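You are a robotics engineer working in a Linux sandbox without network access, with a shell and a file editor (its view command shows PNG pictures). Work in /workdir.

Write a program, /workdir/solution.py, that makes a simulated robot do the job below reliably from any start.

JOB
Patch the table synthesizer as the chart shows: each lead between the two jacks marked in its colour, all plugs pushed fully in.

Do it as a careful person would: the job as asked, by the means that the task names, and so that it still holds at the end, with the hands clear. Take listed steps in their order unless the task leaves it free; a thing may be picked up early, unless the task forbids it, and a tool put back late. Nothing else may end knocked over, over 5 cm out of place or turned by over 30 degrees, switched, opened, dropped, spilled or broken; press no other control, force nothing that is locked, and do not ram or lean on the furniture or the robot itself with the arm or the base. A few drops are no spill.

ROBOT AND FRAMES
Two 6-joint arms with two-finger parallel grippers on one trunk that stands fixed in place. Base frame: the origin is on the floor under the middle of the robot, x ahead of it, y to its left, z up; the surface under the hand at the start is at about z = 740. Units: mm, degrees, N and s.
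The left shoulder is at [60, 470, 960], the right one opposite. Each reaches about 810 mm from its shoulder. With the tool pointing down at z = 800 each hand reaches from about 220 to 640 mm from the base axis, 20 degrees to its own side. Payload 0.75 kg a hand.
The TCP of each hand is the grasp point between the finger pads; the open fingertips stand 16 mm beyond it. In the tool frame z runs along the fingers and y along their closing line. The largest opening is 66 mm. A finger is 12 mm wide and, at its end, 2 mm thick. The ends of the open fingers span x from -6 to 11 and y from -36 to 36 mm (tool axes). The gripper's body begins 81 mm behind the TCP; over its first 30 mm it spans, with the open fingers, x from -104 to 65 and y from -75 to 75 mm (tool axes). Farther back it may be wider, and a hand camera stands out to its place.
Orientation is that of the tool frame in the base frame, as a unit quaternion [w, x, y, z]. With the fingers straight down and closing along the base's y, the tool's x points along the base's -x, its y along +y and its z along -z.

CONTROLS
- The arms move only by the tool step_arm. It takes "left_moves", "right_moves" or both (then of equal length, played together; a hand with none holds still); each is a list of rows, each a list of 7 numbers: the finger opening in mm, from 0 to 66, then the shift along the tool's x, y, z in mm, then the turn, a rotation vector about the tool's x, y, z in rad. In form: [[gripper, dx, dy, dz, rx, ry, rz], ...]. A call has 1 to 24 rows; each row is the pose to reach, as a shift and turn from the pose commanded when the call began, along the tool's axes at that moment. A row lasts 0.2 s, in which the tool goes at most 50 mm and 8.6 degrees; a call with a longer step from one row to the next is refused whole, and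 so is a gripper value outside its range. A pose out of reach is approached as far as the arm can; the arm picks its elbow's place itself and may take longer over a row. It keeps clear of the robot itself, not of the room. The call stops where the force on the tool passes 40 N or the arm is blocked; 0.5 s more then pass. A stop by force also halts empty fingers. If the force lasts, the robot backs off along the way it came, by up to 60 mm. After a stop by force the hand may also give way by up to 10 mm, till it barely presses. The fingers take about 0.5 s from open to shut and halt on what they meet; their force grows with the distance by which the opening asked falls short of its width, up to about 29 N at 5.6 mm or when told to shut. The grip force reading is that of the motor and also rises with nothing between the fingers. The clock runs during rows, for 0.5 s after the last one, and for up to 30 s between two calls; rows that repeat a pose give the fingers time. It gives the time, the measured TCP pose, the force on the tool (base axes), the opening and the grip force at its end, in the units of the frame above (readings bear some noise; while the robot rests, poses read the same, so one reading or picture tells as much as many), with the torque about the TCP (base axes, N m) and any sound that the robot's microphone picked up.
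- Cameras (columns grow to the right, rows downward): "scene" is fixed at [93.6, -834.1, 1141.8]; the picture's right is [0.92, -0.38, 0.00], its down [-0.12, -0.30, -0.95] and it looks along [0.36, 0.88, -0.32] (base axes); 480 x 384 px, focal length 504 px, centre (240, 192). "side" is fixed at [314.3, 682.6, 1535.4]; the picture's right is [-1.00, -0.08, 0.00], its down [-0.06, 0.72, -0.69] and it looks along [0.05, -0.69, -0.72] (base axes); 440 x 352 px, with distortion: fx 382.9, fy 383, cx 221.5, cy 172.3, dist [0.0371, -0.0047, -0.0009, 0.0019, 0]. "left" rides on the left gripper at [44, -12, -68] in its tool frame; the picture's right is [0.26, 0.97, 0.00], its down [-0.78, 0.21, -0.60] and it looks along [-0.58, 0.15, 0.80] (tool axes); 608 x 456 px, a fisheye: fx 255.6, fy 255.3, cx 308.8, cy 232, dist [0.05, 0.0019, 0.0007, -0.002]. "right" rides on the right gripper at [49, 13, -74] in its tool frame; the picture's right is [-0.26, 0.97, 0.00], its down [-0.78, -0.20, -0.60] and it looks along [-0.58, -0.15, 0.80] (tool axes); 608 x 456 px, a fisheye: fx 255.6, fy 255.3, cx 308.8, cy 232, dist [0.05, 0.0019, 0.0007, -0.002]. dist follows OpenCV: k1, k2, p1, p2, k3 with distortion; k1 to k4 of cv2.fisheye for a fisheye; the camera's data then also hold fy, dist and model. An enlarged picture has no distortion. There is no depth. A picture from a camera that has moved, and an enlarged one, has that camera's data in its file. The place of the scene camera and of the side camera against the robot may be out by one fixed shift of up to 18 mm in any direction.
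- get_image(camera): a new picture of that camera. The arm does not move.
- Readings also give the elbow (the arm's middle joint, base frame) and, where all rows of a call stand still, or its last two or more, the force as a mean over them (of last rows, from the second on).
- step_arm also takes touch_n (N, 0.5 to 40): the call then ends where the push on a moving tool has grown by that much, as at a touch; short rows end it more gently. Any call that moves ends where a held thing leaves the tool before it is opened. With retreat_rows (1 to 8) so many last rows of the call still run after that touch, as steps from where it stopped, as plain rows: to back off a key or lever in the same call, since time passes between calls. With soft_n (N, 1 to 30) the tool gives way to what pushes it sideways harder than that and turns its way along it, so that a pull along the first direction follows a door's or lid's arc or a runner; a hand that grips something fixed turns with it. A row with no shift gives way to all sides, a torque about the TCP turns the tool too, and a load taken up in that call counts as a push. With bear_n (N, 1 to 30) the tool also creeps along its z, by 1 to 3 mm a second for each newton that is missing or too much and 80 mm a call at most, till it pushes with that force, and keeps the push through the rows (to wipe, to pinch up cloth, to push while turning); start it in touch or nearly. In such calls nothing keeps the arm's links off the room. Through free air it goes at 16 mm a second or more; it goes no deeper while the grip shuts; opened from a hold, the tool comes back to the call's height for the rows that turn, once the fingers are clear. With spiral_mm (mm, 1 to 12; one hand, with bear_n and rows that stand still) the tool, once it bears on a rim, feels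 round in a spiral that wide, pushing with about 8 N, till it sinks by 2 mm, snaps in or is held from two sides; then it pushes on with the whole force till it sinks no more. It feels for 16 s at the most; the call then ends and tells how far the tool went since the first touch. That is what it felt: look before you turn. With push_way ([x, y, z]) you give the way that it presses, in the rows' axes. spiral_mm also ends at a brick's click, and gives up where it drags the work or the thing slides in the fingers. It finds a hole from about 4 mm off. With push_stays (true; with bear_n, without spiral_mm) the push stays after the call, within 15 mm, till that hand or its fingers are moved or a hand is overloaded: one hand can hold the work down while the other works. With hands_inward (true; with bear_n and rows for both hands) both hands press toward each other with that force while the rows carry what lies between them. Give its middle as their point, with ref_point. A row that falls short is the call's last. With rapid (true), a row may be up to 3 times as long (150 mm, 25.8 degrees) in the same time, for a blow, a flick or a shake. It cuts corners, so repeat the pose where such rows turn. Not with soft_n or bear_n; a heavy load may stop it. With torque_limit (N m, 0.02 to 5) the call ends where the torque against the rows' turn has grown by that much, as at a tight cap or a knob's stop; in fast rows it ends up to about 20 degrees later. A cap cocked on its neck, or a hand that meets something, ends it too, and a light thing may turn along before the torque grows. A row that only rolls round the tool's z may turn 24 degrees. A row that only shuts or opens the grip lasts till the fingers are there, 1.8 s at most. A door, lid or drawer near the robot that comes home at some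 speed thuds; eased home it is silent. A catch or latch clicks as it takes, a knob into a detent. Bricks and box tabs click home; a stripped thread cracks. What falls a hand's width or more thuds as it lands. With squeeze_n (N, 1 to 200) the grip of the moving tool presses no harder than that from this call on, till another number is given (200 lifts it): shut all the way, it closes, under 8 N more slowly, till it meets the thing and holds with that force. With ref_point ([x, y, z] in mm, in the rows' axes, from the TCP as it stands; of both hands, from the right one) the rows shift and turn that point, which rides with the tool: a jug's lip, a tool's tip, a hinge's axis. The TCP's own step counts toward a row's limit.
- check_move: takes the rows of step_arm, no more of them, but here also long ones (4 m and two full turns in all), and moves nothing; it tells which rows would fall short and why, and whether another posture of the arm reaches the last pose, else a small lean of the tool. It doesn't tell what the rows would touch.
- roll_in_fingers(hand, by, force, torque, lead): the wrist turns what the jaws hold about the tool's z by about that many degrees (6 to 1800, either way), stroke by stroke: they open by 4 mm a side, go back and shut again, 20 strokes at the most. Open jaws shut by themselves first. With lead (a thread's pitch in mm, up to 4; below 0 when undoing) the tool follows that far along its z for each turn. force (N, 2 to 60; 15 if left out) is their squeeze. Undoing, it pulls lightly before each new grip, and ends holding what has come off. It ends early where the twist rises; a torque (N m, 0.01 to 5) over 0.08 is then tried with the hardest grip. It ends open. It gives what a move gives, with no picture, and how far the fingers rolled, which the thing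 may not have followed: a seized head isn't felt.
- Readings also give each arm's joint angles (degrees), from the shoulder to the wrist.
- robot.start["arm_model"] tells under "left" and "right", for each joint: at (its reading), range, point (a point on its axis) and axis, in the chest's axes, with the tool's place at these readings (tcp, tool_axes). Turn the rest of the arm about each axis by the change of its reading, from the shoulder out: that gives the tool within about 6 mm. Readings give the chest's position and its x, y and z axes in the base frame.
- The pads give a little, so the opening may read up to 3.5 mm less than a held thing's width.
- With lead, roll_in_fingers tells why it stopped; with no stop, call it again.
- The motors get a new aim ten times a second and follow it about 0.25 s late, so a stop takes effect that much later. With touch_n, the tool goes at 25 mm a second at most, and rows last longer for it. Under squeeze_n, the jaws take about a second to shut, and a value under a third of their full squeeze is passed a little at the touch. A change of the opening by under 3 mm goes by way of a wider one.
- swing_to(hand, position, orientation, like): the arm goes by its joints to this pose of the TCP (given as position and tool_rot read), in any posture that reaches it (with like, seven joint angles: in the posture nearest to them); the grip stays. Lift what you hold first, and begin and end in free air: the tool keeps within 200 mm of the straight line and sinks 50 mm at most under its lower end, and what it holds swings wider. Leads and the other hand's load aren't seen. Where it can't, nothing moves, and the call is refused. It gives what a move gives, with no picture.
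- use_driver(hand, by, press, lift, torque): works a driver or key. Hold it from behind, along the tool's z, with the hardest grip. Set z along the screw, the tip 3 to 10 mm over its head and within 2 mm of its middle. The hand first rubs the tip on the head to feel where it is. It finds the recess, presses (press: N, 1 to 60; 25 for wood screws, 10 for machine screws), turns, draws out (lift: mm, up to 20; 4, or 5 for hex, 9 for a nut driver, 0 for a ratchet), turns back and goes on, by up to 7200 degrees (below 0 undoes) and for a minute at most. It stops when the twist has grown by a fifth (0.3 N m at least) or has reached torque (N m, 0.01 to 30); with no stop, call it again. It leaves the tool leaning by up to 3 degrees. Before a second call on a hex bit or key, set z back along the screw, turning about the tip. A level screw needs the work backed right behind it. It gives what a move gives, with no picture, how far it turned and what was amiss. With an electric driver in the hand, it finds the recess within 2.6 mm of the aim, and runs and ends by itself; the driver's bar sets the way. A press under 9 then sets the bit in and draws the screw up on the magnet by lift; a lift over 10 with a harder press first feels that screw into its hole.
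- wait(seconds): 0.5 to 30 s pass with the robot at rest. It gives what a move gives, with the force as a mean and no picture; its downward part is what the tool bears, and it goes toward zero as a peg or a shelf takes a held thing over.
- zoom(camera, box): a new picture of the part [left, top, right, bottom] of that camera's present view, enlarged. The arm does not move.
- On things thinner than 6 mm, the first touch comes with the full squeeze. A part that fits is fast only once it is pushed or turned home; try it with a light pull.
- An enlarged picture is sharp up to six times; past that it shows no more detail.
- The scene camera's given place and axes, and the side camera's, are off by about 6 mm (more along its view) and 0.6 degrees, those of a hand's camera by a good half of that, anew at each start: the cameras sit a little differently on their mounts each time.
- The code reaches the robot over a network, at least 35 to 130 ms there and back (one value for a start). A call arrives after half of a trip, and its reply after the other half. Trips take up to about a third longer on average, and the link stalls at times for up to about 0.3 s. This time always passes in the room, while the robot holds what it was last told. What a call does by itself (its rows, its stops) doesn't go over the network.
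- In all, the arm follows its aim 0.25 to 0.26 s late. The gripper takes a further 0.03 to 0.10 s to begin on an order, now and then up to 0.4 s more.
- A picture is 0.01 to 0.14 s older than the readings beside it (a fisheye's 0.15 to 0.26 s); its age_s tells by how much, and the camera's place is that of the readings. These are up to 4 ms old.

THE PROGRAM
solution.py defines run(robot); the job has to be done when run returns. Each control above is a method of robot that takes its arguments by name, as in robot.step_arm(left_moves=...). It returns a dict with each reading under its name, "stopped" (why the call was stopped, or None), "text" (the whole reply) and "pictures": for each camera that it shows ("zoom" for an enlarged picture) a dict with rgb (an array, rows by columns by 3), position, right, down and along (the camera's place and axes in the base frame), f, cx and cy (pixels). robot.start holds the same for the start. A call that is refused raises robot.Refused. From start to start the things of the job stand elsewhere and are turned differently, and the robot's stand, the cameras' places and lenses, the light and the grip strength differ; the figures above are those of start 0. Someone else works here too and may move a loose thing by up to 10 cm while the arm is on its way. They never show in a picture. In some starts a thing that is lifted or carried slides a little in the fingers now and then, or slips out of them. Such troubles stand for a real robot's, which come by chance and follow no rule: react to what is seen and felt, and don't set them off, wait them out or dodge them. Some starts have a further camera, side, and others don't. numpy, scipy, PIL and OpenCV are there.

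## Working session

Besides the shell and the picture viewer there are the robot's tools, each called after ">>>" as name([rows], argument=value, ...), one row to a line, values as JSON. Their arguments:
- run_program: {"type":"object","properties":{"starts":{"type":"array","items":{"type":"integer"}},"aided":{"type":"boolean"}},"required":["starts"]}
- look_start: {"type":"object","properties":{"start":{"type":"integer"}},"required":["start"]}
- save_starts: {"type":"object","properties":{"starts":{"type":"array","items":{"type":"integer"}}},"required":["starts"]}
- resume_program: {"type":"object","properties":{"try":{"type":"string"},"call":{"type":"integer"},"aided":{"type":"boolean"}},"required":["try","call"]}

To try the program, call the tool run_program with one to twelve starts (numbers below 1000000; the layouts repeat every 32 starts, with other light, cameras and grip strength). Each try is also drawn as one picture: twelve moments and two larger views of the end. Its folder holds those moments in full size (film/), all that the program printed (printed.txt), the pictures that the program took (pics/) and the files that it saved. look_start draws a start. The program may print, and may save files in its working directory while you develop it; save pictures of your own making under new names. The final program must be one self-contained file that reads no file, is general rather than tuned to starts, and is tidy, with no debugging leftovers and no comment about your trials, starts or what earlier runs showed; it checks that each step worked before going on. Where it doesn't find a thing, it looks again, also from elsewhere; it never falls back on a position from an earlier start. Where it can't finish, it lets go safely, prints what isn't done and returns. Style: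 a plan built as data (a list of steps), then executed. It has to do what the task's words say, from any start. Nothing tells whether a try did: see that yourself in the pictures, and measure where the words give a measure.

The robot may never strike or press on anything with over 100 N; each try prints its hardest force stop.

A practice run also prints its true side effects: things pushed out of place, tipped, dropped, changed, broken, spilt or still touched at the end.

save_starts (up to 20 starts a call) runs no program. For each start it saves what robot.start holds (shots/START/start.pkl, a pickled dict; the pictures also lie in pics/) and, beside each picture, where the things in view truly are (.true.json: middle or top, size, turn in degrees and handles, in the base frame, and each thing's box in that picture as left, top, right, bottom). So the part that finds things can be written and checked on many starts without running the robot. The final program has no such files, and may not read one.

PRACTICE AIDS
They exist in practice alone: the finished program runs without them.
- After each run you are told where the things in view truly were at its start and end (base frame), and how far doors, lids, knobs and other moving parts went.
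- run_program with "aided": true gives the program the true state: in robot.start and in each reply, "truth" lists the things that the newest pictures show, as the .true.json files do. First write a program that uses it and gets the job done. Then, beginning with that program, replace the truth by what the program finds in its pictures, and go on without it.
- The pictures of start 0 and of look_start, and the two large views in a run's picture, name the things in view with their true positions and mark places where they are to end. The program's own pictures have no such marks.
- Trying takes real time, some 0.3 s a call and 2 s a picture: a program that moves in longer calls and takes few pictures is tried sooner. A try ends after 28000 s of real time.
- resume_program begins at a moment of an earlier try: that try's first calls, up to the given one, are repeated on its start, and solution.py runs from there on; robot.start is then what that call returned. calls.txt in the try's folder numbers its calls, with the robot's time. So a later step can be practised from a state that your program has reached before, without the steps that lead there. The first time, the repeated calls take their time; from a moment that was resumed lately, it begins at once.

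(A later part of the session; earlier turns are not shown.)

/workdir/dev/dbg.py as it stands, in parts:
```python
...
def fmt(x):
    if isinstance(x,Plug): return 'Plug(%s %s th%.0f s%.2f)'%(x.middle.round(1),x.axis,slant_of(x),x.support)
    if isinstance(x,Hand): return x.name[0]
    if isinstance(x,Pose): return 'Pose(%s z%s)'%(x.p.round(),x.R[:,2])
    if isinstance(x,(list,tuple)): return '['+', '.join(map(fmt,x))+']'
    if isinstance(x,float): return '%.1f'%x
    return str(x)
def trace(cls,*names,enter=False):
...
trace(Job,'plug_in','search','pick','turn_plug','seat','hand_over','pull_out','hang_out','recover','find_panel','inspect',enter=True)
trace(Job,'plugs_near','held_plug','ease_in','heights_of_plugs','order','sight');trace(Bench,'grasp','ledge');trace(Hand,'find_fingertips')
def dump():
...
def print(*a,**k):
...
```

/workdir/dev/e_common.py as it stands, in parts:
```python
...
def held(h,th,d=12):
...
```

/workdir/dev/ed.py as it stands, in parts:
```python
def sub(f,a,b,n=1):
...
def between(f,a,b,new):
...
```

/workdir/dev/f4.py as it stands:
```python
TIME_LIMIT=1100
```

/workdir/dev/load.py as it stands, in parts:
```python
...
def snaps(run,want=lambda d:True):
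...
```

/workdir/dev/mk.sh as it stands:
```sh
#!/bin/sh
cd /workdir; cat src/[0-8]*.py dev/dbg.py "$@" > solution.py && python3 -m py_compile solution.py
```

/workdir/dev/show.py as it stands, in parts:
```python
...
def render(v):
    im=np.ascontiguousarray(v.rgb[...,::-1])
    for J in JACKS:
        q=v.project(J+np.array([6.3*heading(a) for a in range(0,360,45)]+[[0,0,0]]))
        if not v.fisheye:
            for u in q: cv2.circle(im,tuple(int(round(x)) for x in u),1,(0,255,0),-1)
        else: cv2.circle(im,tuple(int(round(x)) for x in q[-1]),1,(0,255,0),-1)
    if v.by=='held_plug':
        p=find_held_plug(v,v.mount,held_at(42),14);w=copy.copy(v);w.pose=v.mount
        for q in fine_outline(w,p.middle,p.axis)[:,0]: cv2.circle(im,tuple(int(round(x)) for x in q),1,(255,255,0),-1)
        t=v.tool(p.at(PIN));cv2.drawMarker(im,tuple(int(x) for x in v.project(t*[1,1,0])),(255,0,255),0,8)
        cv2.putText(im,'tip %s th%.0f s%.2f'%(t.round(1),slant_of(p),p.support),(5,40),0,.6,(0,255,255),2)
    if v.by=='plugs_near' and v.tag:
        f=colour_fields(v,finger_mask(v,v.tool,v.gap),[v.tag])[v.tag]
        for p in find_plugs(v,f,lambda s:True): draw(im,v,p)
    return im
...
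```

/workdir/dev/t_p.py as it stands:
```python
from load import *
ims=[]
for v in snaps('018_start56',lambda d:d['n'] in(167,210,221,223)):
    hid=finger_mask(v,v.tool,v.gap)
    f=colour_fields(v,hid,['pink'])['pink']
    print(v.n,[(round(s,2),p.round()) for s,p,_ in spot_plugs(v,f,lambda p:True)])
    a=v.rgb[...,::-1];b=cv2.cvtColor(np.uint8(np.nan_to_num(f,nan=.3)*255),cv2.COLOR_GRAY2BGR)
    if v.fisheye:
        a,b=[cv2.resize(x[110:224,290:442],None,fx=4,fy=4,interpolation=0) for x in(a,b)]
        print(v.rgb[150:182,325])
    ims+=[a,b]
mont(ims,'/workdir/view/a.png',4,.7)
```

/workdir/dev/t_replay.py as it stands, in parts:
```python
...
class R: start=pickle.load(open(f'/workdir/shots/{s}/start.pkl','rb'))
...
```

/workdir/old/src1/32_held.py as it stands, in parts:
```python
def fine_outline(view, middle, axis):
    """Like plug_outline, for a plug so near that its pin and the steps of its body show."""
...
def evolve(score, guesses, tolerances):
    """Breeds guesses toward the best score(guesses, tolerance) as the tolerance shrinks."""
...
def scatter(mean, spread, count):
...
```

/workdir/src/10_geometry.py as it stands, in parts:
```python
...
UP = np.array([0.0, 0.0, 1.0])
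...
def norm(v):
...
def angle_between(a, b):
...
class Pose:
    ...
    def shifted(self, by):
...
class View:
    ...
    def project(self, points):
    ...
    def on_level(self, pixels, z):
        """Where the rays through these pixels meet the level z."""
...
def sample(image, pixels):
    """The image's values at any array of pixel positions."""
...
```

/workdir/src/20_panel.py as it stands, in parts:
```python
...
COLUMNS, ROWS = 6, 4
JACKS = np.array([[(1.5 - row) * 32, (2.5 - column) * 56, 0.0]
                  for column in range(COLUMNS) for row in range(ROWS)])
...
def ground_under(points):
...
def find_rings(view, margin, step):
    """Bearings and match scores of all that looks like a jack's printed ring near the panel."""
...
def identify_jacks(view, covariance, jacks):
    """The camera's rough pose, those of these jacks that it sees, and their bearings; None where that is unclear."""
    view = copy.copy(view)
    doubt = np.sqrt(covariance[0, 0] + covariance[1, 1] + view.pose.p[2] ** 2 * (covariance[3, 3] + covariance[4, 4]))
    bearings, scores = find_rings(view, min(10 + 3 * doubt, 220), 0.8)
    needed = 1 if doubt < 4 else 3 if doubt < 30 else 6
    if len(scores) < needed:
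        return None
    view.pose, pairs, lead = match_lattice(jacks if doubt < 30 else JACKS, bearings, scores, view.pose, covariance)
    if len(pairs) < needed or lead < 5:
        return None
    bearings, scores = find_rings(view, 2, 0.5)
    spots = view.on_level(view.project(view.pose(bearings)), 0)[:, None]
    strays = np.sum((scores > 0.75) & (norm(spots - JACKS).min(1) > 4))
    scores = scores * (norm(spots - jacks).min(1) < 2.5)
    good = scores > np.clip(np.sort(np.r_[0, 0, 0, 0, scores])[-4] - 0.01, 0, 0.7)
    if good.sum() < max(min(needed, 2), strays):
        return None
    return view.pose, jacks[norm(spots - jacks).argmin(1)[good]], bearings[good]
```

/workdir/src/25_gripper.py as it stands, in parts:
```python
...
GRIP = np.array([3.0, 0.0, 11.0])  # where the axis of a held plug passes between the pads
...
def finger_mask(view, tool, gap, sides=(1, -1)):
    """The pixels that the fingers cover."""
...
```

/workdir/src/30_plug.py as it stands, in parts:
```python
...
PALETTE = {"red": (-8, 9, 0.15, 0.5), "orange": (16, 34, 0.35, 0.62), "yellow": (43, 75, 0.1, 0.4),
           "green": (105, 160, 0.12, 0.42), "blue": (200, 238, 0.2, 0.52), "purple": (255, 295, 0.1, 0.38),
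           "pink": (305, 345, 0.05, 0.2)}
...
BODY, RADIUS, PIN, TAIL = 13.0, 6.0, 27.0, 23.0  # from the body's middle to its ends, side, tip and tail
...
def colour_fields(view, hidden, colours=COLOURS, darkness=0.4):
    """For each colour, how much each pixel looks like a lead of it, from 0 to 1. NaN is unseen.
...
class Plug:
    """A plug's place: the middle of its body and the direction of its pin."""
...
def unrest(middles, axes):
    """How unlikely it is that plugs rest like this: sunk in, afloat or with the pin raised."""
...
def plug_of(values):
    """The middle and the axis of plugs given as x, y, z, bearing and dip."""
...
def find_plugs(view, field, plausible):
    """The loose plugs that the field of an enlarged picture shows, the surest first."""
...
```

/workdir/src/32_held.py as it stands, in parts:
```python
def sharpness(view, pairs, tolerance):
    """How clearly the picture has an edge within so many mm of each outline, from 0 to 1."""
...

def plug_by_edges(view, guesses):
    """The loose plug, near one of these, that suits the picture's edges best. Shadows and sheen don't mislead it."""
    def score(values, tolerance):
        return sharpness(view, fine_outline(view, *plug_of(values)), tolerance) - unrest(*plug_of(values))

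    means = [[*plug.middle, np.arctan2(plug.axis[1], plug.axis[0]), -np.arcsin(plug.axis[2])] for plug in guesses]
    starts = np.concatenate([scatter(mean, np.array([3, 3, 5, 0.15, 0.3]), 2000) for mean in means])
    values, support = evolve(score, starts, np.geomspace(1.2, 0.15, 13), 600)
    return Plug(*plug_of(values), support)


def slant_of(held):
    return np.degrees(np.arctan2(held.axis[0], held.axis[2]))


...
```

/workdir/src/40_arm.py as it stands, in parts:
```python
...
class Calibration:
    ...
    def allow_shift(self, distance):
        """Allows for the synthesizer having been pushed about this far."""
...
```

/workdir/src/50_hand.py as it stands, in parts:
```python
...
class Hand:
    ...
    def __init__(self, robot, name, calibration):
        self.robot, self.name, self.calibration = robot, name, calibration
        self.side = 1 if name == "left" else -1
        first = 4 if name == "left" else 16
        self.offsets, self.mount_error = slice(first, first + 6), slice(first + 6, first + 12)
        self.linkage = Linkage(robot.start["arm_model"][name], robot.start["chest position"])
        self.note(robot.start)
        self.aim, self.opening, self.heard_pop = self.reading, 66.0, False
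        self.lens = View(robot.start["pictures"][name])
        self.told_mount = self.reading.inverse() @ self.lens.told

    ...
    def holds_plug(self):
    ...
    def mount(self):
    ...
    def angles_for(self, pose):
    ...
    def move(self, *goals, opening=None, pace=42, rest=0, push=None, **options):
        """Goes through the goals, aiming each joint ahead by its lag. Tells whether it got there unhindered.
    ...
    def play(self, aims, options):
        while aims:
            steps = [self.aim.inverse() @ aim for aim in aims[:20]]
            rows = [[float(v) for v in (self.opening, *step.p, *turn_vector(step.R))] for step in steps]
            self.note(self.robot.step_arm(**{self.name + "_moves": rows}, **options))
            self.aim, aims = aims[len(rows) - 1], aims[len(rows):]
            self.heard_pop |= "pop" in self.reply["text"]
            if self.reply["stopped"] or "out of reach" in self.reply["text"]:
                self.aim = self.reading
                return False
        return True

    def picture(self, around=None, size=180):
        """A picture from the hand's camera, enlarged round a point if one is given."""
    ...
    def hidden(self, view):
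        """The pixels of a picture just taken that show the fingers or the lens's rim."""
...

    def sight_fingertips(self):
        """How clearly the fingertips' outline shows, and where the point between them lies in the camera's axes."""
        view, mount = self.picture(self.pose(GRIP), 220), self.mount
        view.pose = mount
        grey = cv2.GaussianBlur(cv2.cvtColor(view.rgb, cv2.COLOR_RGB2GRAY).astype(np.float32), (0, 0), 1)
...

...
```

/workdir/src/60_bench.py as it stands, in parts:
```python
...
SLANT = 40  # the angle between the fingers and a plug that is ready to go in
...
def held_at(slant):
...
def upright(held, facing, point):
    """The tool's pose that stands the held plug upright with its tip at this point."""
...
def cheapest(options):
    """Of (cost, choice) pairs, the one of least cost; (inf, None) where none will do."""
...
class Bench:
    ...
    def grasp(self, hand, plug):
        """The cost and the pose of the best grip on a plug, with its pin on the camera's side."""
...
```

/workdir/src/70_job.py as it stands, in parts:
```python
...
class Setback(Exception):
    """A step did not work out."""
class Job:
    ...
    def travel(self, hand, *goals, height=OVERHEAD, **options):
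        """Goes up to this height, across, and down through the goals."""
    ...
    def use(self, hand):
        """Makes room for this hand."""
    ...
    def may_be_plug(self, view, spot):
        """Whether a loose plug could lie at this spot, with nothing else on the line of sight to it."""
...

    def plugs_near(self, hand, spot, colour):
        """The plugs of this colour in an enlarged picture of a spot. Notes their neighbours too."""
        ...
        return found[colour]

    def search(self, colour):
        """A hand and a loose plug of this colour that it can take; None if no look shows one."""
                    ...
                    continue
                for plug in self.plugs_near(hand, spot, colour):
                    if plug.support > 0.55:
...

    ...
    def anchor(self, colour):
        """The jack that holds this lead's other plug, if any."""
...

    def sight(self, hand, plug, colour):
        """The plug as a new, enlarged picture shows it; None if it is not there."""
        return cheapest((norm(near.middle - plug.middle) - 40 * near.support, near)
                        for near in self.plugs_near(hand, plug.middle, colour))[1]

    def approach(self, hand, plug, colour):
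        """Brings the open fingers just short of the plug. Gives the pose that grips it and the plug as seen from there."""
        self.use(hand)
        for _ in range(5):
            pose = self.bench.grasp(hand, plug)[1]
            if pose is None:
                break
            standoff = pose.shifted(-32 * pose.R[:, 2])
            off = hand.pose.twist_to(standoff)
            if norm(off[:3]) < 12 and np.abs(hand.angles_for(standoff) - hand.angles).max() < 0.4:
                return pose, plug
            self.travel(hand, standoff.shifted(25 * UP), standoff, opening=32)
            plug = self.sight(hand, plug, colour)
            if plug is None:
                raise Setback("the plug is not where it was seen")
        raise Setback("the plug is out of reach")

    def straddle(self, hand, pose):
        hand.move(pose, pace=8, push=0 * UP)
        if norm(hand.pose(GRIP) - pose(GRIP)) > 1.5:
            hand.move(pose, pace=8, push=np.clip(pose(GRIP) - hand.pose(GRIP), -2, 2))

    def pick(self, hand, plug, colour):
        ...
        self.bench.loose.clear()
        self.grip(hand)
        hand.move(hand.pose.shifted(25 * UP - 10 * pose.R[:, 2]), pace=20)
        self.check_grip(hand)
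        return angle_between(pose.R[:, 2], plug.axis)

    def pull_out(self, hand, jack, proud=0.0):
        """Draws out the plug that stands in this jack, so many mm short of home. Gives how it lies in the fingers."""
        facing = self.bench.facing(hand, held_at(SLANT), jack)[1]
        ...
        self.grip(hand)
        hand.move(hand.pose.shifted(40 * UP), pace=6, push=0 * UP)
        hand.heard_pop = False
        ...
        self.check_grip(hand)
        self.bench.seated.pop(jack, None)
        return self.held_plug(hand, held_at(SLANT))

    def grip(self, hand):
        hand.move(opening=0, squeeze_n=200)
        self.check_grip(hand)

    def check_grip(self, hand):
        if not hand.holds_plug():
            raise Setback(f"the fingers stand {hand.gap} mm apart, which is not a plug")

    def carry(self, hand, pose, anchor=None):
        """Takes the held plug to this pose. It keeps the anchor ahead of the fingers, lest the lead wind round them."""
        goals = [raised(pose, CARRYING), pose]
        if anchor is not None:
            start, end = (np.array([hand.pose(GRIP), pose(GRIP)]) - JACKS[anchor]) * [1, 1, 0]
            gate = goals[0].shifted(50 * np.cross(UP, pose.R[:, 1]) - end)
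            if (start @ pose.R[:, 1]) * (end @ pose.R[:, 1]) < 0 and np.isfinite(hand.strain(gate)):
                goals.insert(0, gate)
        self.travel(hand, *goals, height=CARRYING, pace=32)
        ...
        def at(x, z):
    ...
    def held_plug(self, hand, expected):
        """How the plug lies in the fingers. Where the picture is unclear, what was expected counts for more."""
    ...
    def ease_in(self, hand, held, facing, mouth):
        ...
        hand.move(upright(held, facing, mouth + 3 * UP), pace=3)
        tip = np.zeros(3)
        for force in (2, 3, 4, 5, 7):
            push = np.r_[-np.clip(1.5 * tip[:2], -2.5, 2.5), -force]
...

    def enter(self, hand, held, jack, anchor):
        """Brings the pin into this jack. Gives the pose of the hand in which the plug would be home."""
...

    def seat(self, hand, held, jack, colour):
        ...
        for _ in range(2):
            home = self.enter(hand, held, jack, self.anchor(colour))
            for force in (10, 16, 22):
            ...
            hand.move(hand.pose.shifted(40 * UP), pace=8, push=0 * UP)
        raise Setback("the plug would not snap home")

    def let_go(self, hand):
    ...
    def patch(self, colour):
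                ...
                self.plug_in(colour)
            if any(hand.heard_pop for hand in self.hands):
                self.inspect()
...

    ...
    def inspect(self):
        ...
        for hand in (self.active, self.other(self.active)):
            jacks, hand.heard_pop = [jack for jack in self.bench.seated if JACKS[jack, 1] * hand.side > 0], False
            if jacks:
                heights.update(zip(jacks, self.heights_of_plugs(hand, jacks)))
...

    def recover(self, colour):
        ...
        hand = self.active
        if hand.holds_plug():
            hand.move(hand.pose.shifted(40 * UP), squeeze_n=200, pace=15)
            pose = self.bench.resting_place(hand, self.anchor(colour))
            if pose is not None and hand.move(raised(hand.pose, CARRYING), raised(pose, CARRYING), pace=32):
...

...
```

View /workdir/view/a.png

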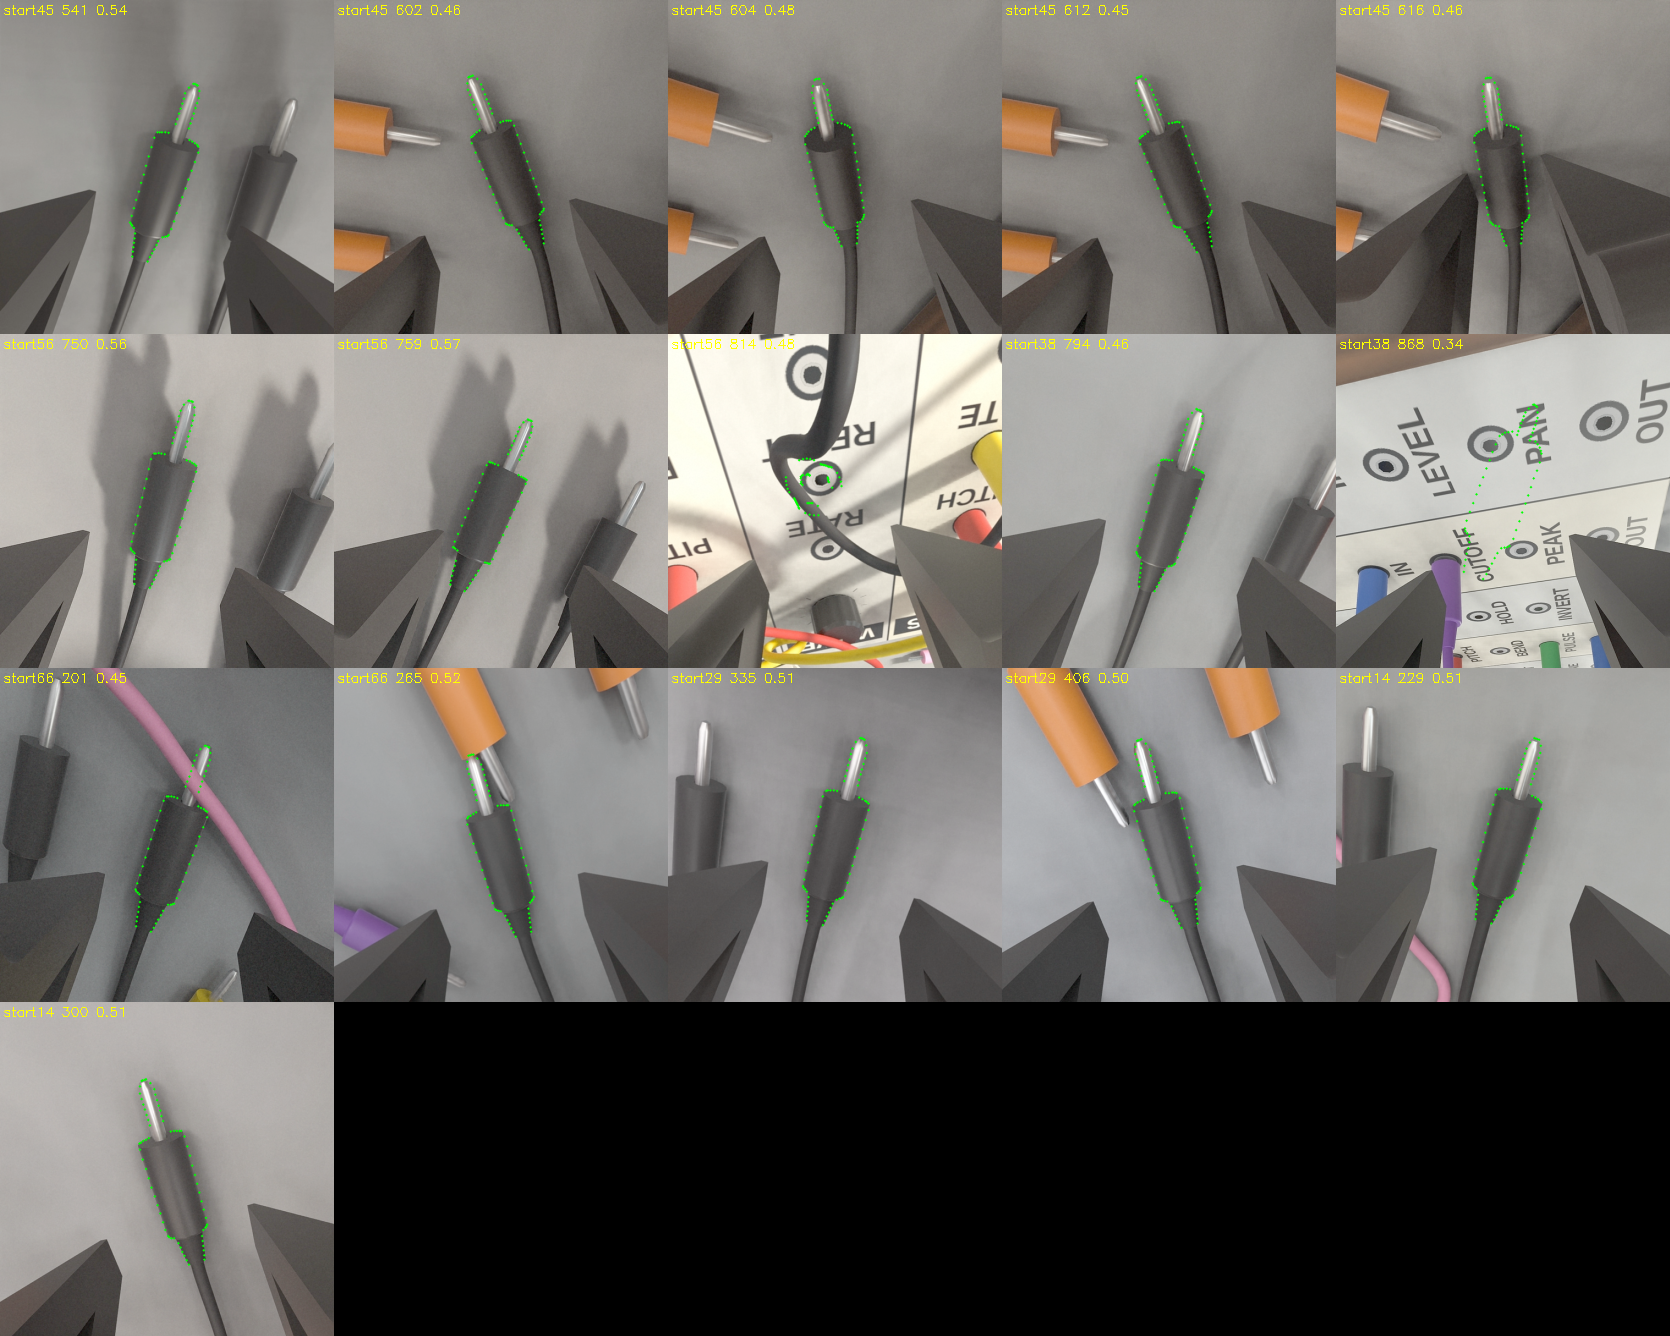

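```bash
cd /workdir/dev; python3 - <<'EOF'
from ed import *
between('32_held.py','def plug_by_edges','def slant_of','''def plug_by_edges(view, field, guesses):
    """The loose plug, near one of these, that suits the picture's edges best; None unless the field fills it."""
    def score(values, tolerance):
        return sharpness(view, fine_outline(view, *plug_of(values)), tolerance) - unrest(*plug_of(values))

    means = [[*plug.middle, np.arctan2(plug.axis[1], plug.axis[0]), -np.arcsin(plug.axis[2])] for plug in guesses]
    starts = np.concatenate([scatter(mean, np.array([3, 3, 5, 0.15, 0.3]), 2000) for mean in means])
    values, support = evolve(score, starts, np.geomspace(1.2, 0.15, 13), 600)
    plug = Plug(*plug_of(values), support)
    inside = sample(field, view.project(plug.at(np.linspace(-10, 10, 60)) + scatter(np.zeros(3), 2.5, 60)))
    return plug if np.nan_to_num(inside, nan=0.5).mean() > 0.5 else None


''')
between('20_panel.py','    bearings, scores = find_rings(view, 2, 0.5)','    return view.pose, jacks[','''    bearings, scores = find_rings(view, 60, 0.5)
    spots = view.on_level(view.project(view.pose(bearings)), 0)[:, None]
    strays = (scores > 0.75) & (norm(spots - JACKS).min(1) > 4)
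    neighbours = np.concatenate([JACKS + sign * (JACKS[0] - JACKS[jack]) for jack in (1, ROWS) for sign in (1, -1)])
    miscounted = np.any(norm(spots[strays] - neighbours) < 3)
    scores = scores * (norm(spots - jacks).min(1) < 2.5)
    good = scores > np.clip(np.sort(np.r_[0, 0, 0, 0, scores])[-4] - 0.01, 0, 0.7)
    if miscounted or good.sum() < max(min(needed, 2), strays.sum()):
        return None
''')
sub('50_hand.py','self.aim, self.opening, self.heard_pop = self.reading, 66.0, False','self.aim, self.opening, self.heard = self.reading, 66.0, set()')
sub('50_hand.py','''            self.heard_pop |= "pop" in self.reply["text"]''','''            self.heard |= {sound for sound in ("snap", "pop") if sound in self.reply["text"]}''')
J='70_job.py'
between(J,'    def plugs_near','    def search','''    def close_up(self, hand, spot, colour):
        """The plugs of this colour in an enlarged picture of a spot, the picture and its field. Notes their neighbours too."""
        distance = norm(spot - hand.pose(hand.mount.p))
        view = hand.picture(spot, int(np.clip(80 * hand.lens.focal[0] / distance, 70, 200)))
        fields = colour_fields(view, hand.hidden(view))
        found = {name: find_plugs(view, field, lambda point: self.may_be_plug(view, point)) for name, field in fields.items()}
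        self.bench.loose = {name: [plug for plug in plugs if plug.support > 0.55] for name, plugs in found.items()}
        return found[colour], view, fields[colour]

''')
sub(J,'for plug in self.plugs_near(hand, spot, colour):','for plug in self.close_up(hand, spot, colour)[0]:')
between(J,'    def sight','    def straddle','''    def sight(self, hand, plug, colour):
        """The plug as a new, enlarged picture shows it; None if it is not there."""
        found, view, field = self.close_up(hand, plug.middle, colour)
        seen = cheapest((norm(near.middle - plug.middle) - 40 * near.support, near) for near in found)[1]
        return plug_by_edges(view, field, [plug, seen or plug]) if colour == "black" else seen

    def approach(self, hand, plug, colour):
        """Brings the open fingers just short of the plug. Gives the pose that grips it and the plug as seen from there."""
        self.use(hand)
        for count in range(5):
            pose = self.bench.grasp(hand, plug)[1]
            if pose is None:
                break
            standoff = pose.shifted(-32 * pose.R[:, 2])
            if norm(standoff.p - hand.pose.p) < 12 and np.abs(hand.angles_for(standoff) - hand.angles).max() < 0.4:
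                return pose, plug
            self.travel(hand, standoff.shifted(25 * UP), standoff, opening=32)
            before, plug = plug, self.sight(hand, plug, colour)
            if plug is None:
                raise Setback("the plug is not where it was seen")
            if count and norm(plug.middle - before.middle) < 3 and angle_between(plug.axis, before.axis) < 8:
                return pose.shifted(plug.middle - before.middle), plug
        raise Setback("the plug is out of reach")

''')
sub(J,'''        self.grip(hand)
        hand.move(hand.pose.shifted(25 * UP - 10 * pose.R[:, 2]), pace=20)
        self.check_grip(hand)
''','''        self.grip(hand)
        if plug.axis[2] < -0.85 and ground_under(plug.middle) == 0:
            self.draw_up(hand)
        else:
            hand.move(hand.pose.shifted(25 * UP - 10 * pose.R[:, 2]), pace=20)
        self.check_grip(hand)
''')
between(J,'''        hand.move(hand.pose.shifted(40 * UP), pace=6, push=0 * UP)''','    def grip(','''        self.bench.seated.pop(jack, None)
        self.draw_up(hand)
        return self.held_plug(hand, held_at(SLANT))

    def draw_up(self, hand):
        """Pulls the held plug out of a jack, in short steps since it jams unless the pull is straight."""
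        start, heard, force, height = hand.pose, set(hand.heard), 2, 0
        self.calibration.allow_shift(1)
        while height < PIN - BODY:
            if force > 24:
                raise Setback("the plug is stuck")
            hand.move(start.shifted((height + 6) * UP), pace=3, push=force * UP, squeeze_n=200)
            self.check_grip(hand)
            before, height = height, hand.pose(GRIP)[2] - start(GRIP)[2]
            force += 4 * (height < before + 2)
        hand.move(start.shifted(40 * UP), pace=15)
        hand.heard = heard

''')
between(J,'''        tip = np.zeros(3)
        for force in (2, 3, 4, 5, 7):''','    def enter','''        tip, force, drag = np.zeros(3), 2, 0
        while force < 8 and drag < 9:
            push = np.r_[-np.clip(1.5 * tip[:2], -2.5, 2.5), -force - drag]
            hand.move(upright(held, facing, mouth + (min(tip[2], 0) - 1) * UP), pace=3, push=push)
            tip = hand.pose(held.at(PIN)) - mouth
            if tip[2] < -2.5:
                return True
            if tip[2] > 0.8:  # a lead bears the hand up
                drag += 1.5
            else:
                force *= 1.37
        return False

''')
between(J,'''            home = self.enter(hand, held, jack, self.anchor(colour))''','''        raise Setback("the plug would not snap home")''','''            hand.heard.discard("snap")
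            home = self.enter(hand, held, jack, self.anchor(colour))
            for force, wiggle in ((10, 0), (16, 0), (17, 3), (17, -3), (23, 0)):
                hand.move(home, pace=3, push=np.array([wiggle, -wiggle * hand.side, -force]))
                if "snap" in hand.heard:
                    self.bench.seated[jack] = colour
                    self.let_go(hand)
                    return
            self.draw_up(hand)
''')
sub(J,'if any(hand.heard_pop for hand in self.hands):','if any("pop" in hand.heard for hand in self.hands):')
sub(J,'''            jacks, hand.heard_pop = [jack for jack in self.bench.seated if JACKS[jack, 1] * hand.side > 0], False
''','''            hand.heard.clear()
            jacks = [jack for jack in self.bench.seated if JACKS[jack, 1] * hand.side > 0]
''')
sub(J,'''        if hand.holds_plug():
            hand.move(hand.pose.shifted(40 * UP), squeeze_n=200, pace=15)
            pose =''','''        with contextlib.suppress(Setback):
            self.check_grip(hand)
            self.draw_up(hand)
            pose =''')
s=open('dbg.py').read()
s=s.replace("trace(Job,'plugs_near',","trace(Job,'close_up','draw_up',").replace("trace(Hand,'find_fingertips')","trace(Hand,'sight_fingertips')").replace("    if isinstance(x,float)","    if isinstance(x,View) or isinstance(x,np.ndarray) and x.size>50: return ''\n    if isinstance(x,float)")
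open('dbg.py','w').write(s)
s=open('show.py').read().replace("v.by=='plugs_near'","v.by in('plugs_near','close_up')");open('show.py','w').write(s)
EOF
for r in 018_start56 018_start45 016_start29; do echo $r; python3 t_replay.py $r; done; python3 t_p.py | grep float; cat t_mock.py | head -60
```

```text
018_start56
tips 0.5802434 [  1.77 -12.16  97.21]
tips 0.43081927 [ -1.8  -10.17  94.88]
111 l check_bearings True [1.5, 0.5] [-0.8 -1.9  0.8] [ 0.1 -0.1  0.2] panel [384.1 -23.3 795.1] 0.13 0.0s
187 r look True [1.5, 0.5] [-0.4  1.5 -0.3] [-0.1  0.1  0.1] panel [384.  -24.  794.7] 0.15 0.0s
252 r look False [1.5] [0. 0. 0.] [0. 0. 0.] panel [383.5 -23.1 794.5] 0.22 0.0s
270 r look False [1.5] [0. 0. 0.] [0. 0. 0.] panel [383.4 -23.1 794.5] 0.24 0.0s
557 r look False [1.5] [0. 0. 0.] [0. 0. 0.] panel [383.  -23.6 794.4] 0.21 0.0s
678 r enter False [1.5] [0. 0. 0.] [0. 0. 0.] panel [384.2 -23.5 794.6] 0.09 0.0s
rms [0.41 0.59 0.51 0.08 0.06 0.11] 67 panel [384.  -22.9 794.8] 0.26
018_start45
tips 0.50805545 [ 1.53 -9.79 94.04]
tips 0.48928112 [ -1.49  -9.26 102.15]
rms [0.32 0.45 0.65 0.08 0.05 0.08] 63 panel [444.5  58.  796.7] -0.15
016_start29
tips 0.43352598 [ -0.98 -14.09  96.61]
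tips 0.47171688 [ -2.74 -11.68  95.11]
94 r check_bearings True [1.5, 0.5] [1.2 1.2 4.5] [ 0.1 -0.2 -0.1] panel [469.7 -82.6 797.7] 5.07 0.0s
386 r check_bearings True [1.5, 0.5] [ 1.3 -1.   0.2] [-0.1 -0.1 -0.1] panel [469.8 -81.3 797.4] 5.07 0.0s
644 r check_bearings False [1.5] [0. 0. 0.] [0. 0. 0.] panel [470.4 -81.4 797.8] 5.15 0.0s
rms [0.52 0.43 0.81 0.07 0.05 0.09] 62 panel [469.8 -81.1 797.5] 5.03
167 [(np.float32(0.78), array([305., 175., -50.])), (np.float32(0.69), array([267., 178., -50.])), (np.float32(0.54), array([271., 213., -50.]))]
210 [(np.float32(0.58), array([305., 240., -49.])), (np.float32(0.49), array([266., 209., -49.])), (np.float32(0.44), array([307., 254., -49.])), (np.float32(0.42), array([272., 299., -49.])), (np.float32(0.41), array([304., 210., -49.])), (np.float32(0.4), array([312., 308., -49.])), (np.float32(0.4), array([270., 290., -49.])), (np.float32(0.39), array([267., 256., -49.])), (np.float32(0.39), array([267., 218., -49.])), (np.float32(0.39), array([269., 278., -49.])), (np.float32(0.39), array([310., 296., -49.])), (np.float32(0.39), array([304., 220., -49.])), (np.float32(0.39), array([309., 288., -49.])), (np.float32(0.39), array([304., 228., -49.]))]
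221 [(np.float32(0.95), array([303., 170., -50.])), (np.float32(0.9), array([304., 178., -50.])), (np.float32(0.85), array([266., 172., -50.]))]
223 [(np.float32(0.95), array([302., 168., -49.])), (np.float32(0.93), array([304., 183., -49.])), (np.float32(0.47), array([263., 169., -49.]))]
# kinematic dry run with perception stubbed
import os,sys,pickle,numpy as np
os.makedirs('/tmp/mock',exist_ok=True);os.chdir('/tmp/mock')
G={};exec(compile(open('/workdir/solution.py').read(),'/workdir/solution.py','exec'),G);globals().update({k:v for k,v in G.items() if k not in('print',)})
G['WATCH']=0;G['dump']=lambda:None
S=pickle.load(open('/workdir/shots/2/start.pkl','rb'))
class R:
    class Refused(Exception): pass
    def __init__(s):
        s.start=S;s.r={k:v for k,v in S.items()};s.r['text']='snap'
    def step_arm(s,**k):
        for h in('left','right'):
            if h+'_moves' in k:
                rows=np.array(k[h+'_moves']);assert len(rows)<=24
                d=np.diff(np.r_[np.zeros((1,7)),rows],axis=0);assert norm(d[:,1:4]).max()<=50
                P=Pose(Rotation.from_quat(np.roll(s.r[h+'_tool_rot'],-1)).as_matrix(),s.r[h+'_position'])@Pose(turn(rows[-1,4:]),rows[-1,1:4])
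                s.r[h+'_tool_rot']=np.roll(Rotation.from_matrix(P.R).as_quat(),1);s.r[h+'_position']=P.p;s.r[h+'_finger_gap']=max(rows[-1,0],10.6);s.r['clock']+=.2*len(rows)+.7
        return dict(s.r)
    def get_image(s,camera): return S
    def zoom(s,camera,box): return {'text':'','pictures':{'zoom':S['pictures'][camera]}}
PAT=dict(red=(0,8),yellow=(1,12),pink=(3,5),green=(6,9),blue=(11,16),purple=(7,17),black=(19,20),orange=(15,21))
AT=dict(blue=(-35,250),yellow=(40,280),black=(100,250),pink=(195,210),green=(-60,-260),red=(0,-240),orange=(60,-280),purple=(170,-270))
Linkage.lags=lambda s,q:np.zeros((2,6));Linkage.give=lambda s,q,f:0*q
Hand.take_bearings=lambda *a:True;Hand.find_fingertips=lambda s:True
Job.held_plug=lambda s,h,e:held_at(float(rng.uniform(34,47)));Job.sight=lambda s,h,p,c:p;Job.survey=lambda s,h:None
def rc(s): s.patches=PAT
Job.read_chart=rc
G['standing_in']=lambda v,f,j,h:np.exp(-h**2)
def search(s,c):
    a=s.anchor(c)
    if a is None: p=Plug([*AT[c],-49],[0,-np.sign(AT[c][1]),0])
    else:
        w=s.whereabouts[c];sd=np.sign(w[1]);p=Plug([w[0],sd*205,-33],[0,sd*.6,-.8])
    h=s.hands[int(p.middle[1]<0)];s.look(h,*LOOKS[1],opening=66);return h,p
Job.search=search
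_f=Bench.facing;_i=Job.__init__
def facing(s,h,held,j,a=None):
    r=_f(s,h,held,j,a)
    if sys._getframe(1).f_code.co_name in('enter','pull_out'): OUT.append('%d%s%s(%.0f)'%(j,h.name[0],r[1],r[0]))
    return r
Bench.facing=facing
def init(s,r): _i(s,r);s.calibration.state[:4]=PAN
Job.__init__=init
rng=np.random.default_rng(0)
for PAN in eval(sys.argv[1]):
    OUT=[];r=R();G['run'](r);print(PAN,'%.0f s'%r.r['clock'],*OUT)
```

View /workdir/view/a.png

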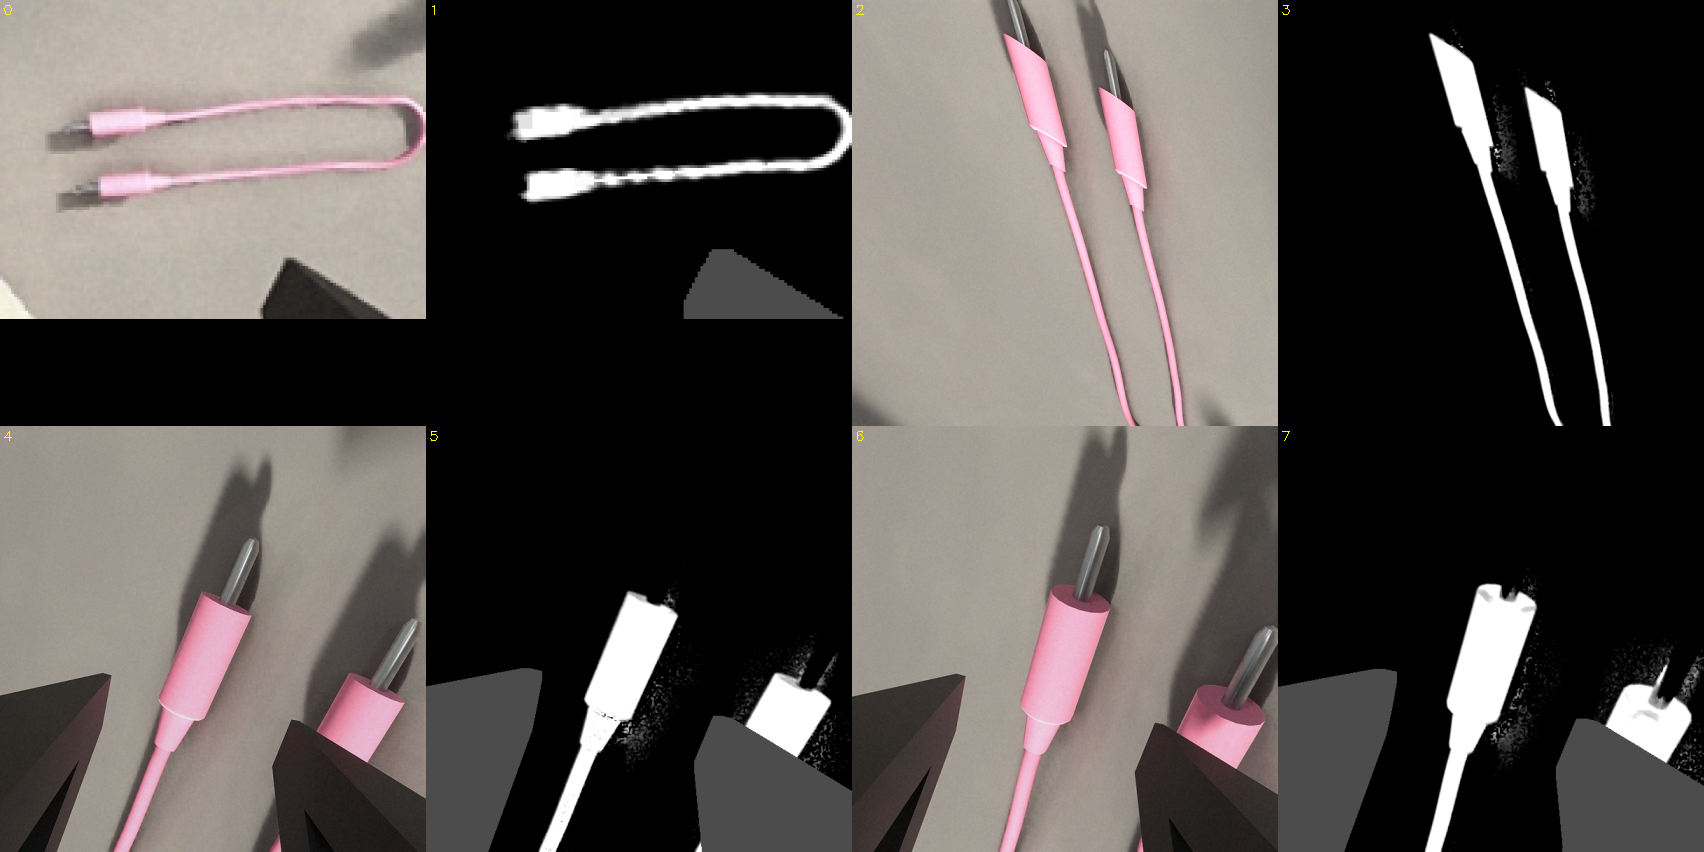

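```bash
cd /workdir/dev; cat > t_reg.py <<'EOF'
from load import *
O={}
for f in sorted(glob.glob('/workdir/old/src5/[0-8]*.py')): exec(open(f).read(),O)
import collections
D=collections.defaultdict(list)
for run in sys.argv[1:]:
    for v in snaps(run,lambda d:d['by'] in('plugs_near','close_up') and d['tag'] in PALETTE or d['by']=='heights_of_plugs'):
        hid=finger_mask(v,v.tool,v.gap)
        if v.by=='heights_of_plugs':
            print(run,v.n,[(c,int(np.nansum(O['colour_fields'](v,hid,[c])[c])),int(np.nansum(colour_fields(v,hid,[c])[c]))) for c in PALETTE]);continue
        r=[]
        for cf in(O['colour_fields'],colour_fields):
            p=find_plugs(v,cf(v,hid,[v.tag])[v.tag],lambda s:True);r.append(p[0].support if p else 0)
        D[v.tag].append(r)
        if r[1]<r[0]-.08: print('worse',run,v.n,v.tag,np.round(r,2))
for c in D: print(c,len(D[c]),np.mean(D[c],0))
EOF
python3 t_reg.py 018_start56 018_start45 018_start38 018_start66 016_start29 016_start14; sed -i 's/Hand.find_fingertips=lambda s:True/Hand.sight_fingertips=lambda s:(1,s.mount.inverse()(GRIP))/' t_mock.py; echo "TIME_LIMIT=1300" > f4.py; cd ..; sh dev/mk.sh dev/f4.py; cd dev; python3 t_mock.py "[(450,0,795,0)]"; grep -c . /tmp/mock/log.txt; grep -A12 Traceback /tmp/mock/log.txt
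```

```text
018_start45 716 [('red', 1526, 1526), ('orange', 8167, 8166), ('yellow', 3626, 3626), ('green', 2901, 2901), ('blue', 5938, 5938), ('purple', 4407, 4407), ('pink', 1194, 1194)]
018_start45 720 [('red', 2704, 3134), ('orange', 5457, 5481), ('yellow', 5245, 5272), ('green', 4707, 4707), ('blue', 6055, 6055), ('purple', 6156, 6156), ('pink', 6766, 6682)]
018_start45 723 [('red', 2484, 2821), ('orange', 10498, 10599), ('yellow', 3968, 3963), ('green', 5280, 5280), ('blue', 4843, 4842), ('purple', 5667, 5666), ('pink', 8114, 8024)]
018_start66 500 [('red', 6246, 6246), ('orange', 6835, 6835), ('yellow', 288, 288), ('green', 606, 606), ('blue', 0, 0), ('purple', 1185, 1185), ('pink', 3, 3)]
018_start66 504 [('red', 6225, 6225), ('orange', 6808, 6808), ('yellow', 1340, 1340), ('green', 0, 0), ('blue', 748, 748), ('purple', 0, 0), ('pink', 2580, 2580)]
red 53 [0.82 0.82]
yellow 50 [0.84 0.84]
pink 48 [0.6  0.66]
green 45 [0.81 0.81]
blue 53 [0.87 0.87]
purple 45 [0.85 0.85]
orange 25 [0.92 0.92]
544 All leads are patched.
(450, 0, 795, 0) 818 s 8r12(0) 5r30(0) 5l-12(0) 0l-6(0) 1l-6(0) 12l-6(0) 5l-18(0) 3l-12(0) 9r12(0) 6r18(0) 11l-18(0) 16l-30(2) 17r12(0) 7r12(0) 10l-6(0) 10r6(0) 20r6(0) 19r12(0) 21r6(0) 15r12(0)
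1129
```

>>> run_program(starts=[70,88,98,75])

```text
start 70: the program ran to its end; ended at 1394 s after 1117 calls; force stops 1, the hardest at 40 N; side effects: none; picture: runs/020_start70/film.png
truly, at the start (base frame, mm): red patch lead middle [513.0, -332.0, 743.0]; red plug middle [480.0, -240.0, 746.0], turned -176.0 degrees; red plug middle [513.0, -238.0, 746.0], turned 30.0 degrees; yellow patch lead middle [449.0, 344.0, 743.0]; yellow plug middle [471.0, 250.0, 746.0], turned 57.0 degrees; yellow plug middle [506.0, 266.0, 746.0], turned 157.0 degrees; pink patch lead middle [647.0, 379.0, 743.0]; pink plug middle [649.0, 282.0, 746.0], turned 28.0 degrees; pink plug middle [686.0, 290.0, 746.0], turned 174.0 degrees; green patch lead middle [382.0, -362.0, 743.0]; green plug middle [376.0, -265.0, 746.0], turned 13.0 degrees; green plug middle [414.0, -270.0, 746.0], turned 161.0 degrees; purple patch lead middle [690.0, -304.0, 743.0]; purple plug middle [697.0, -207.0, 746.0], turned 140.0 degrees; purple plug middle [733.0, -217.0, 746.0], turned 5.0 degrees; blue patch lead middle [374.0, 348.0, 743.0]
truly, at the end (base frame, mm): red patch lead middle [587.0, 90.0, 859.0]; red plug middle [546.0, 144.0, 808.0], turned 2.0 degrees; red plug middle [550.0, 33.0, 807.0], turned 37.0 degrees; yellow patch lead middle [522.0, 29.0, 829.0]; yellow plug middle [514.0, 143.0, 807.0], turned -174.0 degrees; yellow plug middle [551.0, -24.0, 807.0], turned -69.0 degrees; pink patch lead middle [486.0, 117.0, 897.0]; pink plug middle [516.0, 87.0, 807.0], turned -180.0 degrees; pink plug middle [450.0, 141.0, 807.0], turned -1.0 degrees; green patch lead middle [542.0, 75.0, 869.0]; green plug middle [484.0, 86.0, 807.0], turned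 -2.0 degrees; green plug middle [517.0, 32.0, 807.0], turned 31.0 degrees; purple patch lead middle [511.0, 9.0, 842.0]; purple plug middle [521.0, -80.0, 807.0], turned -171.0 degrees; purple plug middle [452.0, 85.0, 807.0], turned -145.0 degrees; blue patch lead middle [508.0, -31.0, 843.0]
453 patch purple - the plug lies askew in the fingers
584 patch black - the lead could not be lifted
806 patch blue - the fingers stand 2.0 mm apart, which is not a plug
837 patch blue - the plug is stuck
941 patch blue - the plug would not snap home
998 patch blue - the plug is stuck
1117 All leads are patched.

start 88: the program ran to its end; ended at 909 s after 749 calls; force stops 0; side effects: none; picture: runs/020_start88/film.png
truly, at the start (base frame, mm): red patch lead middle [371.0, -349.0, 743.0]; red plug middle [371.0, -252.0, 746.0], turned 72.0 degrees; red plug middle [409.0, -260.0, 746.0], turned 39.0 degrees; yellow patch lead middle [393.0, 327.0, 743.0]; yellow plug middle [361.0, 236.0, 746.0], turned 41.0 degrees; yellow plug middle [399.0, 230.0, 746.0], turned 108.0 degrees; pink patch lead middle [684.0, 249.0, 743.0]; pink plug middle [656.0, 156.0, 746.0], turned 9.0 degrees; pink plug middle [693.0, 152.0, 746.0], turned 156.0 degrees; green patch lead middle [267.0, -412.0, 743.0]; green plug middle [291.0, -318.0, 746.0], turned -24.0 degrees; green plug middle [325.0, -334.0, 746.0], turned -23.0 degrees; purple patch lead middle [584.0, -369.0, 743.0]; purple plug middle [544.0, -280.0, 746.0], turned 169.0 degrees; purple plug middle [581.0, -272.0, 746.0], turned 34.0 degrees; blue patch lead middle [309.0, 295.0, 743.0]
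truly, at the end (base frame, mm): red patch lead middle [476.0, 62.0, 857.0]; red plug middle [435.0, 117.0, 807.0], turned 3.0 degrees; red plug middle [436.0, 5.0, 807.0], turned 27.0 degrees; yellow patch lead middle [447.0, 37.0, 859.0]; yellow plug middle [436.0, -51.0, 807.0], turned 162.0 degrees; yellow plug middle [403.0, 116.0, 807.0], turned 155.0 degrees; pink patch lead middle [401.0, 101.0, 873.0]; pink plug middle [403.0, 61.0, 807.0], turned -168.0 degrees; pink plug middle [339.0, 116.0, 807.0], turned 32.0 degrees; green patch lead middle [427.0, 46.0, 873.0]; green plug middle [372.0, 60.0, 807.0], turned -20.0 degrees; green plug middle [404.0, 5.0, 807.0], turned 25.0 degrees; purple patch lead middle [385.0, -15.0, 834.0]; purple plug middle [405.0, -107.0, 807.0], turned 5.0 degrees; purple plug middle [339.0, 60.0, 807.0], turned -173.0 degrees; blue patch lead middle [414.0, -49.0, 843.0]
485 patch black - the lead could not be lifted
749 All leads are patched.

start 98: the program ran to its end; ended at 1007 s after 836 calls; force stops 0; side effects: none; picture: runs/020_start98/film.png
truly, at the start (base frame, mm): red patch lead middle [494.0, -340.0, 743.0]; red plug middle [444.0, -259.0, 746.0], turned 140.0 degrees; red plug middle [479.0, -243.0, 746.0], turned 46.0 degrees; yellow patch lead middle [457.0, 396.0, 743.0]; yellow plug middle [447.0, 300.0, 746.0], turned 54.0 degrees; yellow plug middle [484.0, 303.0, 746.0], turned 121.0 degrees; pink patch lead middle [650.0, 288.0, 743.0]; pink plug middle [629.0, 194.0, 746.0], turned 13.0 degrees; pink plug middle [666.0, 192.0, 746.0], turned 160.0 degrees; green patch lead middle [388.0, -327.0, 743.0]; green plug middle [364.0, -233.0, 746.0], turned 24.0 degrees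; green plug middle [402.0, -231.0, 746.0], turned 172.0 degrees; purple patch lead middle [668.0, -315.0, 743.0]; purple plug middle [616.0, -233.0, 746.0], turned 177.0 degrees; purple plug middle [652.0, -219.0, 746.0], turned 42.0 degrees; blue patch lead middle [362.0, 337.0, 743.0]
truly, at the end (base frame, mm): red patch lead middle [482.0, 95.0, 844.0]; red plug middle [493.0, 39.0, 807.0], turned 18.0 degrees; red plug middle [482.0, 150.0, 807.0], turned 70.0 degrees; yellow patch lead middle [495.0, 56.0, 845.0]; yellow plug middle [498.0, -17.0, 809.0], turned -136.0 degrees; yellow plug middle [451.0, 147.0, 807.0], turned -177.0 degrees; pink patch lead middle [432.0, 125.0, 822.0]; pink plug middle [456.0, 91.0, 807.0], turned -164.0 degrees; pink plug middle [387.0, 141.0, 807.0], turned -22.0 degrees; green patch lead middle [443.0, 14.0, 860.0]; green plug middle [424.0, 88.0, 807.0], turned -41.0 degrees; green plug middle [461.0, 36.0, 807.0], turned -10.0 degrees; purple patch lead middle [446.0, 15.0, 864.0]; purple plug middle [471.0, -76.0, 807.0], turned 2.0 degrees; purple plug middle [392.0, 86.0, 807.0], turned -149.0 degrees; blue patch lead middle [480.0, -25.0, 828.0]
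397 patch red - the fingers stand 0.0 mm apart, which is not a plug
552 patch yellow - the plug would not snap home
626 patch yellow - the plug would not snap home
836 All leads are patched.

start 75: the program ran to its end; ended at 1410 s after 1139 calls; force stops 2, the hardest at 40 N; side effects: none; picture: runs/020_start75/film.png
truly, at the start (base frame, mm): red patch lead middle [451.0, -346.0, 743.0]; red plug middle [447.0, -249.0, 746.0], turned 116.0 degrees; red plug middle [485.0, -255.0, 746.0], turned 12.0 degrees; yellow patch lead middle [361.0, 338.0, 745.0]; yellow plug middle [344.0, 243.0, 746.0], turned 179.0 degrees; yellow plug middle [382.0, 243.0, 746.0], turned -166.0 degrees; pink patch lead middle [626.0, 338.0, 743.0]; pink plug middle [665.0, 249.0, 746.0], turned 53.0 degrees; pink plug middle [696.0, 271.0, 746.0], turned -167.0 degrees; green patch lead middle [375.0, -352.0, 743.0]; green plug middle [338.0, -262.0, 746.0], turned 31.0 degrees; green plug middle [375.0, -255.0, 746.0], turned -180.0 degrees; purple patch lead middle [614.0, -365.0, 743.0]; purple plug middle [591.0, -271.0, 746.0], turned 158.0 degrees; purple plug middle [629.0, -269.0, 746.0], turned 23.0 degrees; blue patch lead middle [384.0, 261.0, 743.0]
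truly, at the end (base frame, mm): red patch lead middle [583.0, 96.0, 862.0]; red plug middle [537.0, 144.0, 807.0], turned 14.0 degrees; red plug middle [552.0, 34.0, 807.0], turned 33.0 degrees; yellow patch lead middle [557.0, 64.0, 858.0]; yellow plug middle [559.0, -22.0, 807.0], turned 142.0 degrees; yellow plug middle [505.0, 140.0, 807.0], turned 160.0 degrees; pink patch lead middle [499.0, 138.0, 835.0]; pink plug middle [512.0, 85.0, 807.0], turned -179.0 degrees; pink plug middle [442.0, 132.0, 807.0], turned -145.0 degrees; green patch lead middle [542.0, 72.0, 868.0]; green plug middle [481.0, 81.0, 807.0], turned 14.0 degrees; green plug middle [520.0, 30.0, 807.0], turned 18.0 degrees; purple patch lead middle [522.0, -11.0, 839.0]; purple plug middle [449.0, 76.0, 807.0], turned 34.0 degrees; purple plug middle [534.0, -81.0, 807.0], turned -25.0 degrees; blue patch lead middle [541.0, -251.0, 763.0]
187 patch yellow - the fingers stand 0.0 mm apart, which is not a plug
585 patch black - the lead could not be lifted
652 patch black - the fingers stand 0.2 mm apart, which is not a plug
865 patch blue - the plug is stuck
946 patch blue - the plug would not snap home
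967 patch blue - the fingers stand 0.0 mm apart, which is not a plug
1010 patch blue - the plug lies askew in the fingers
1127 patch blue - the pin would not enter its jack
1139 Not patched: blue
```

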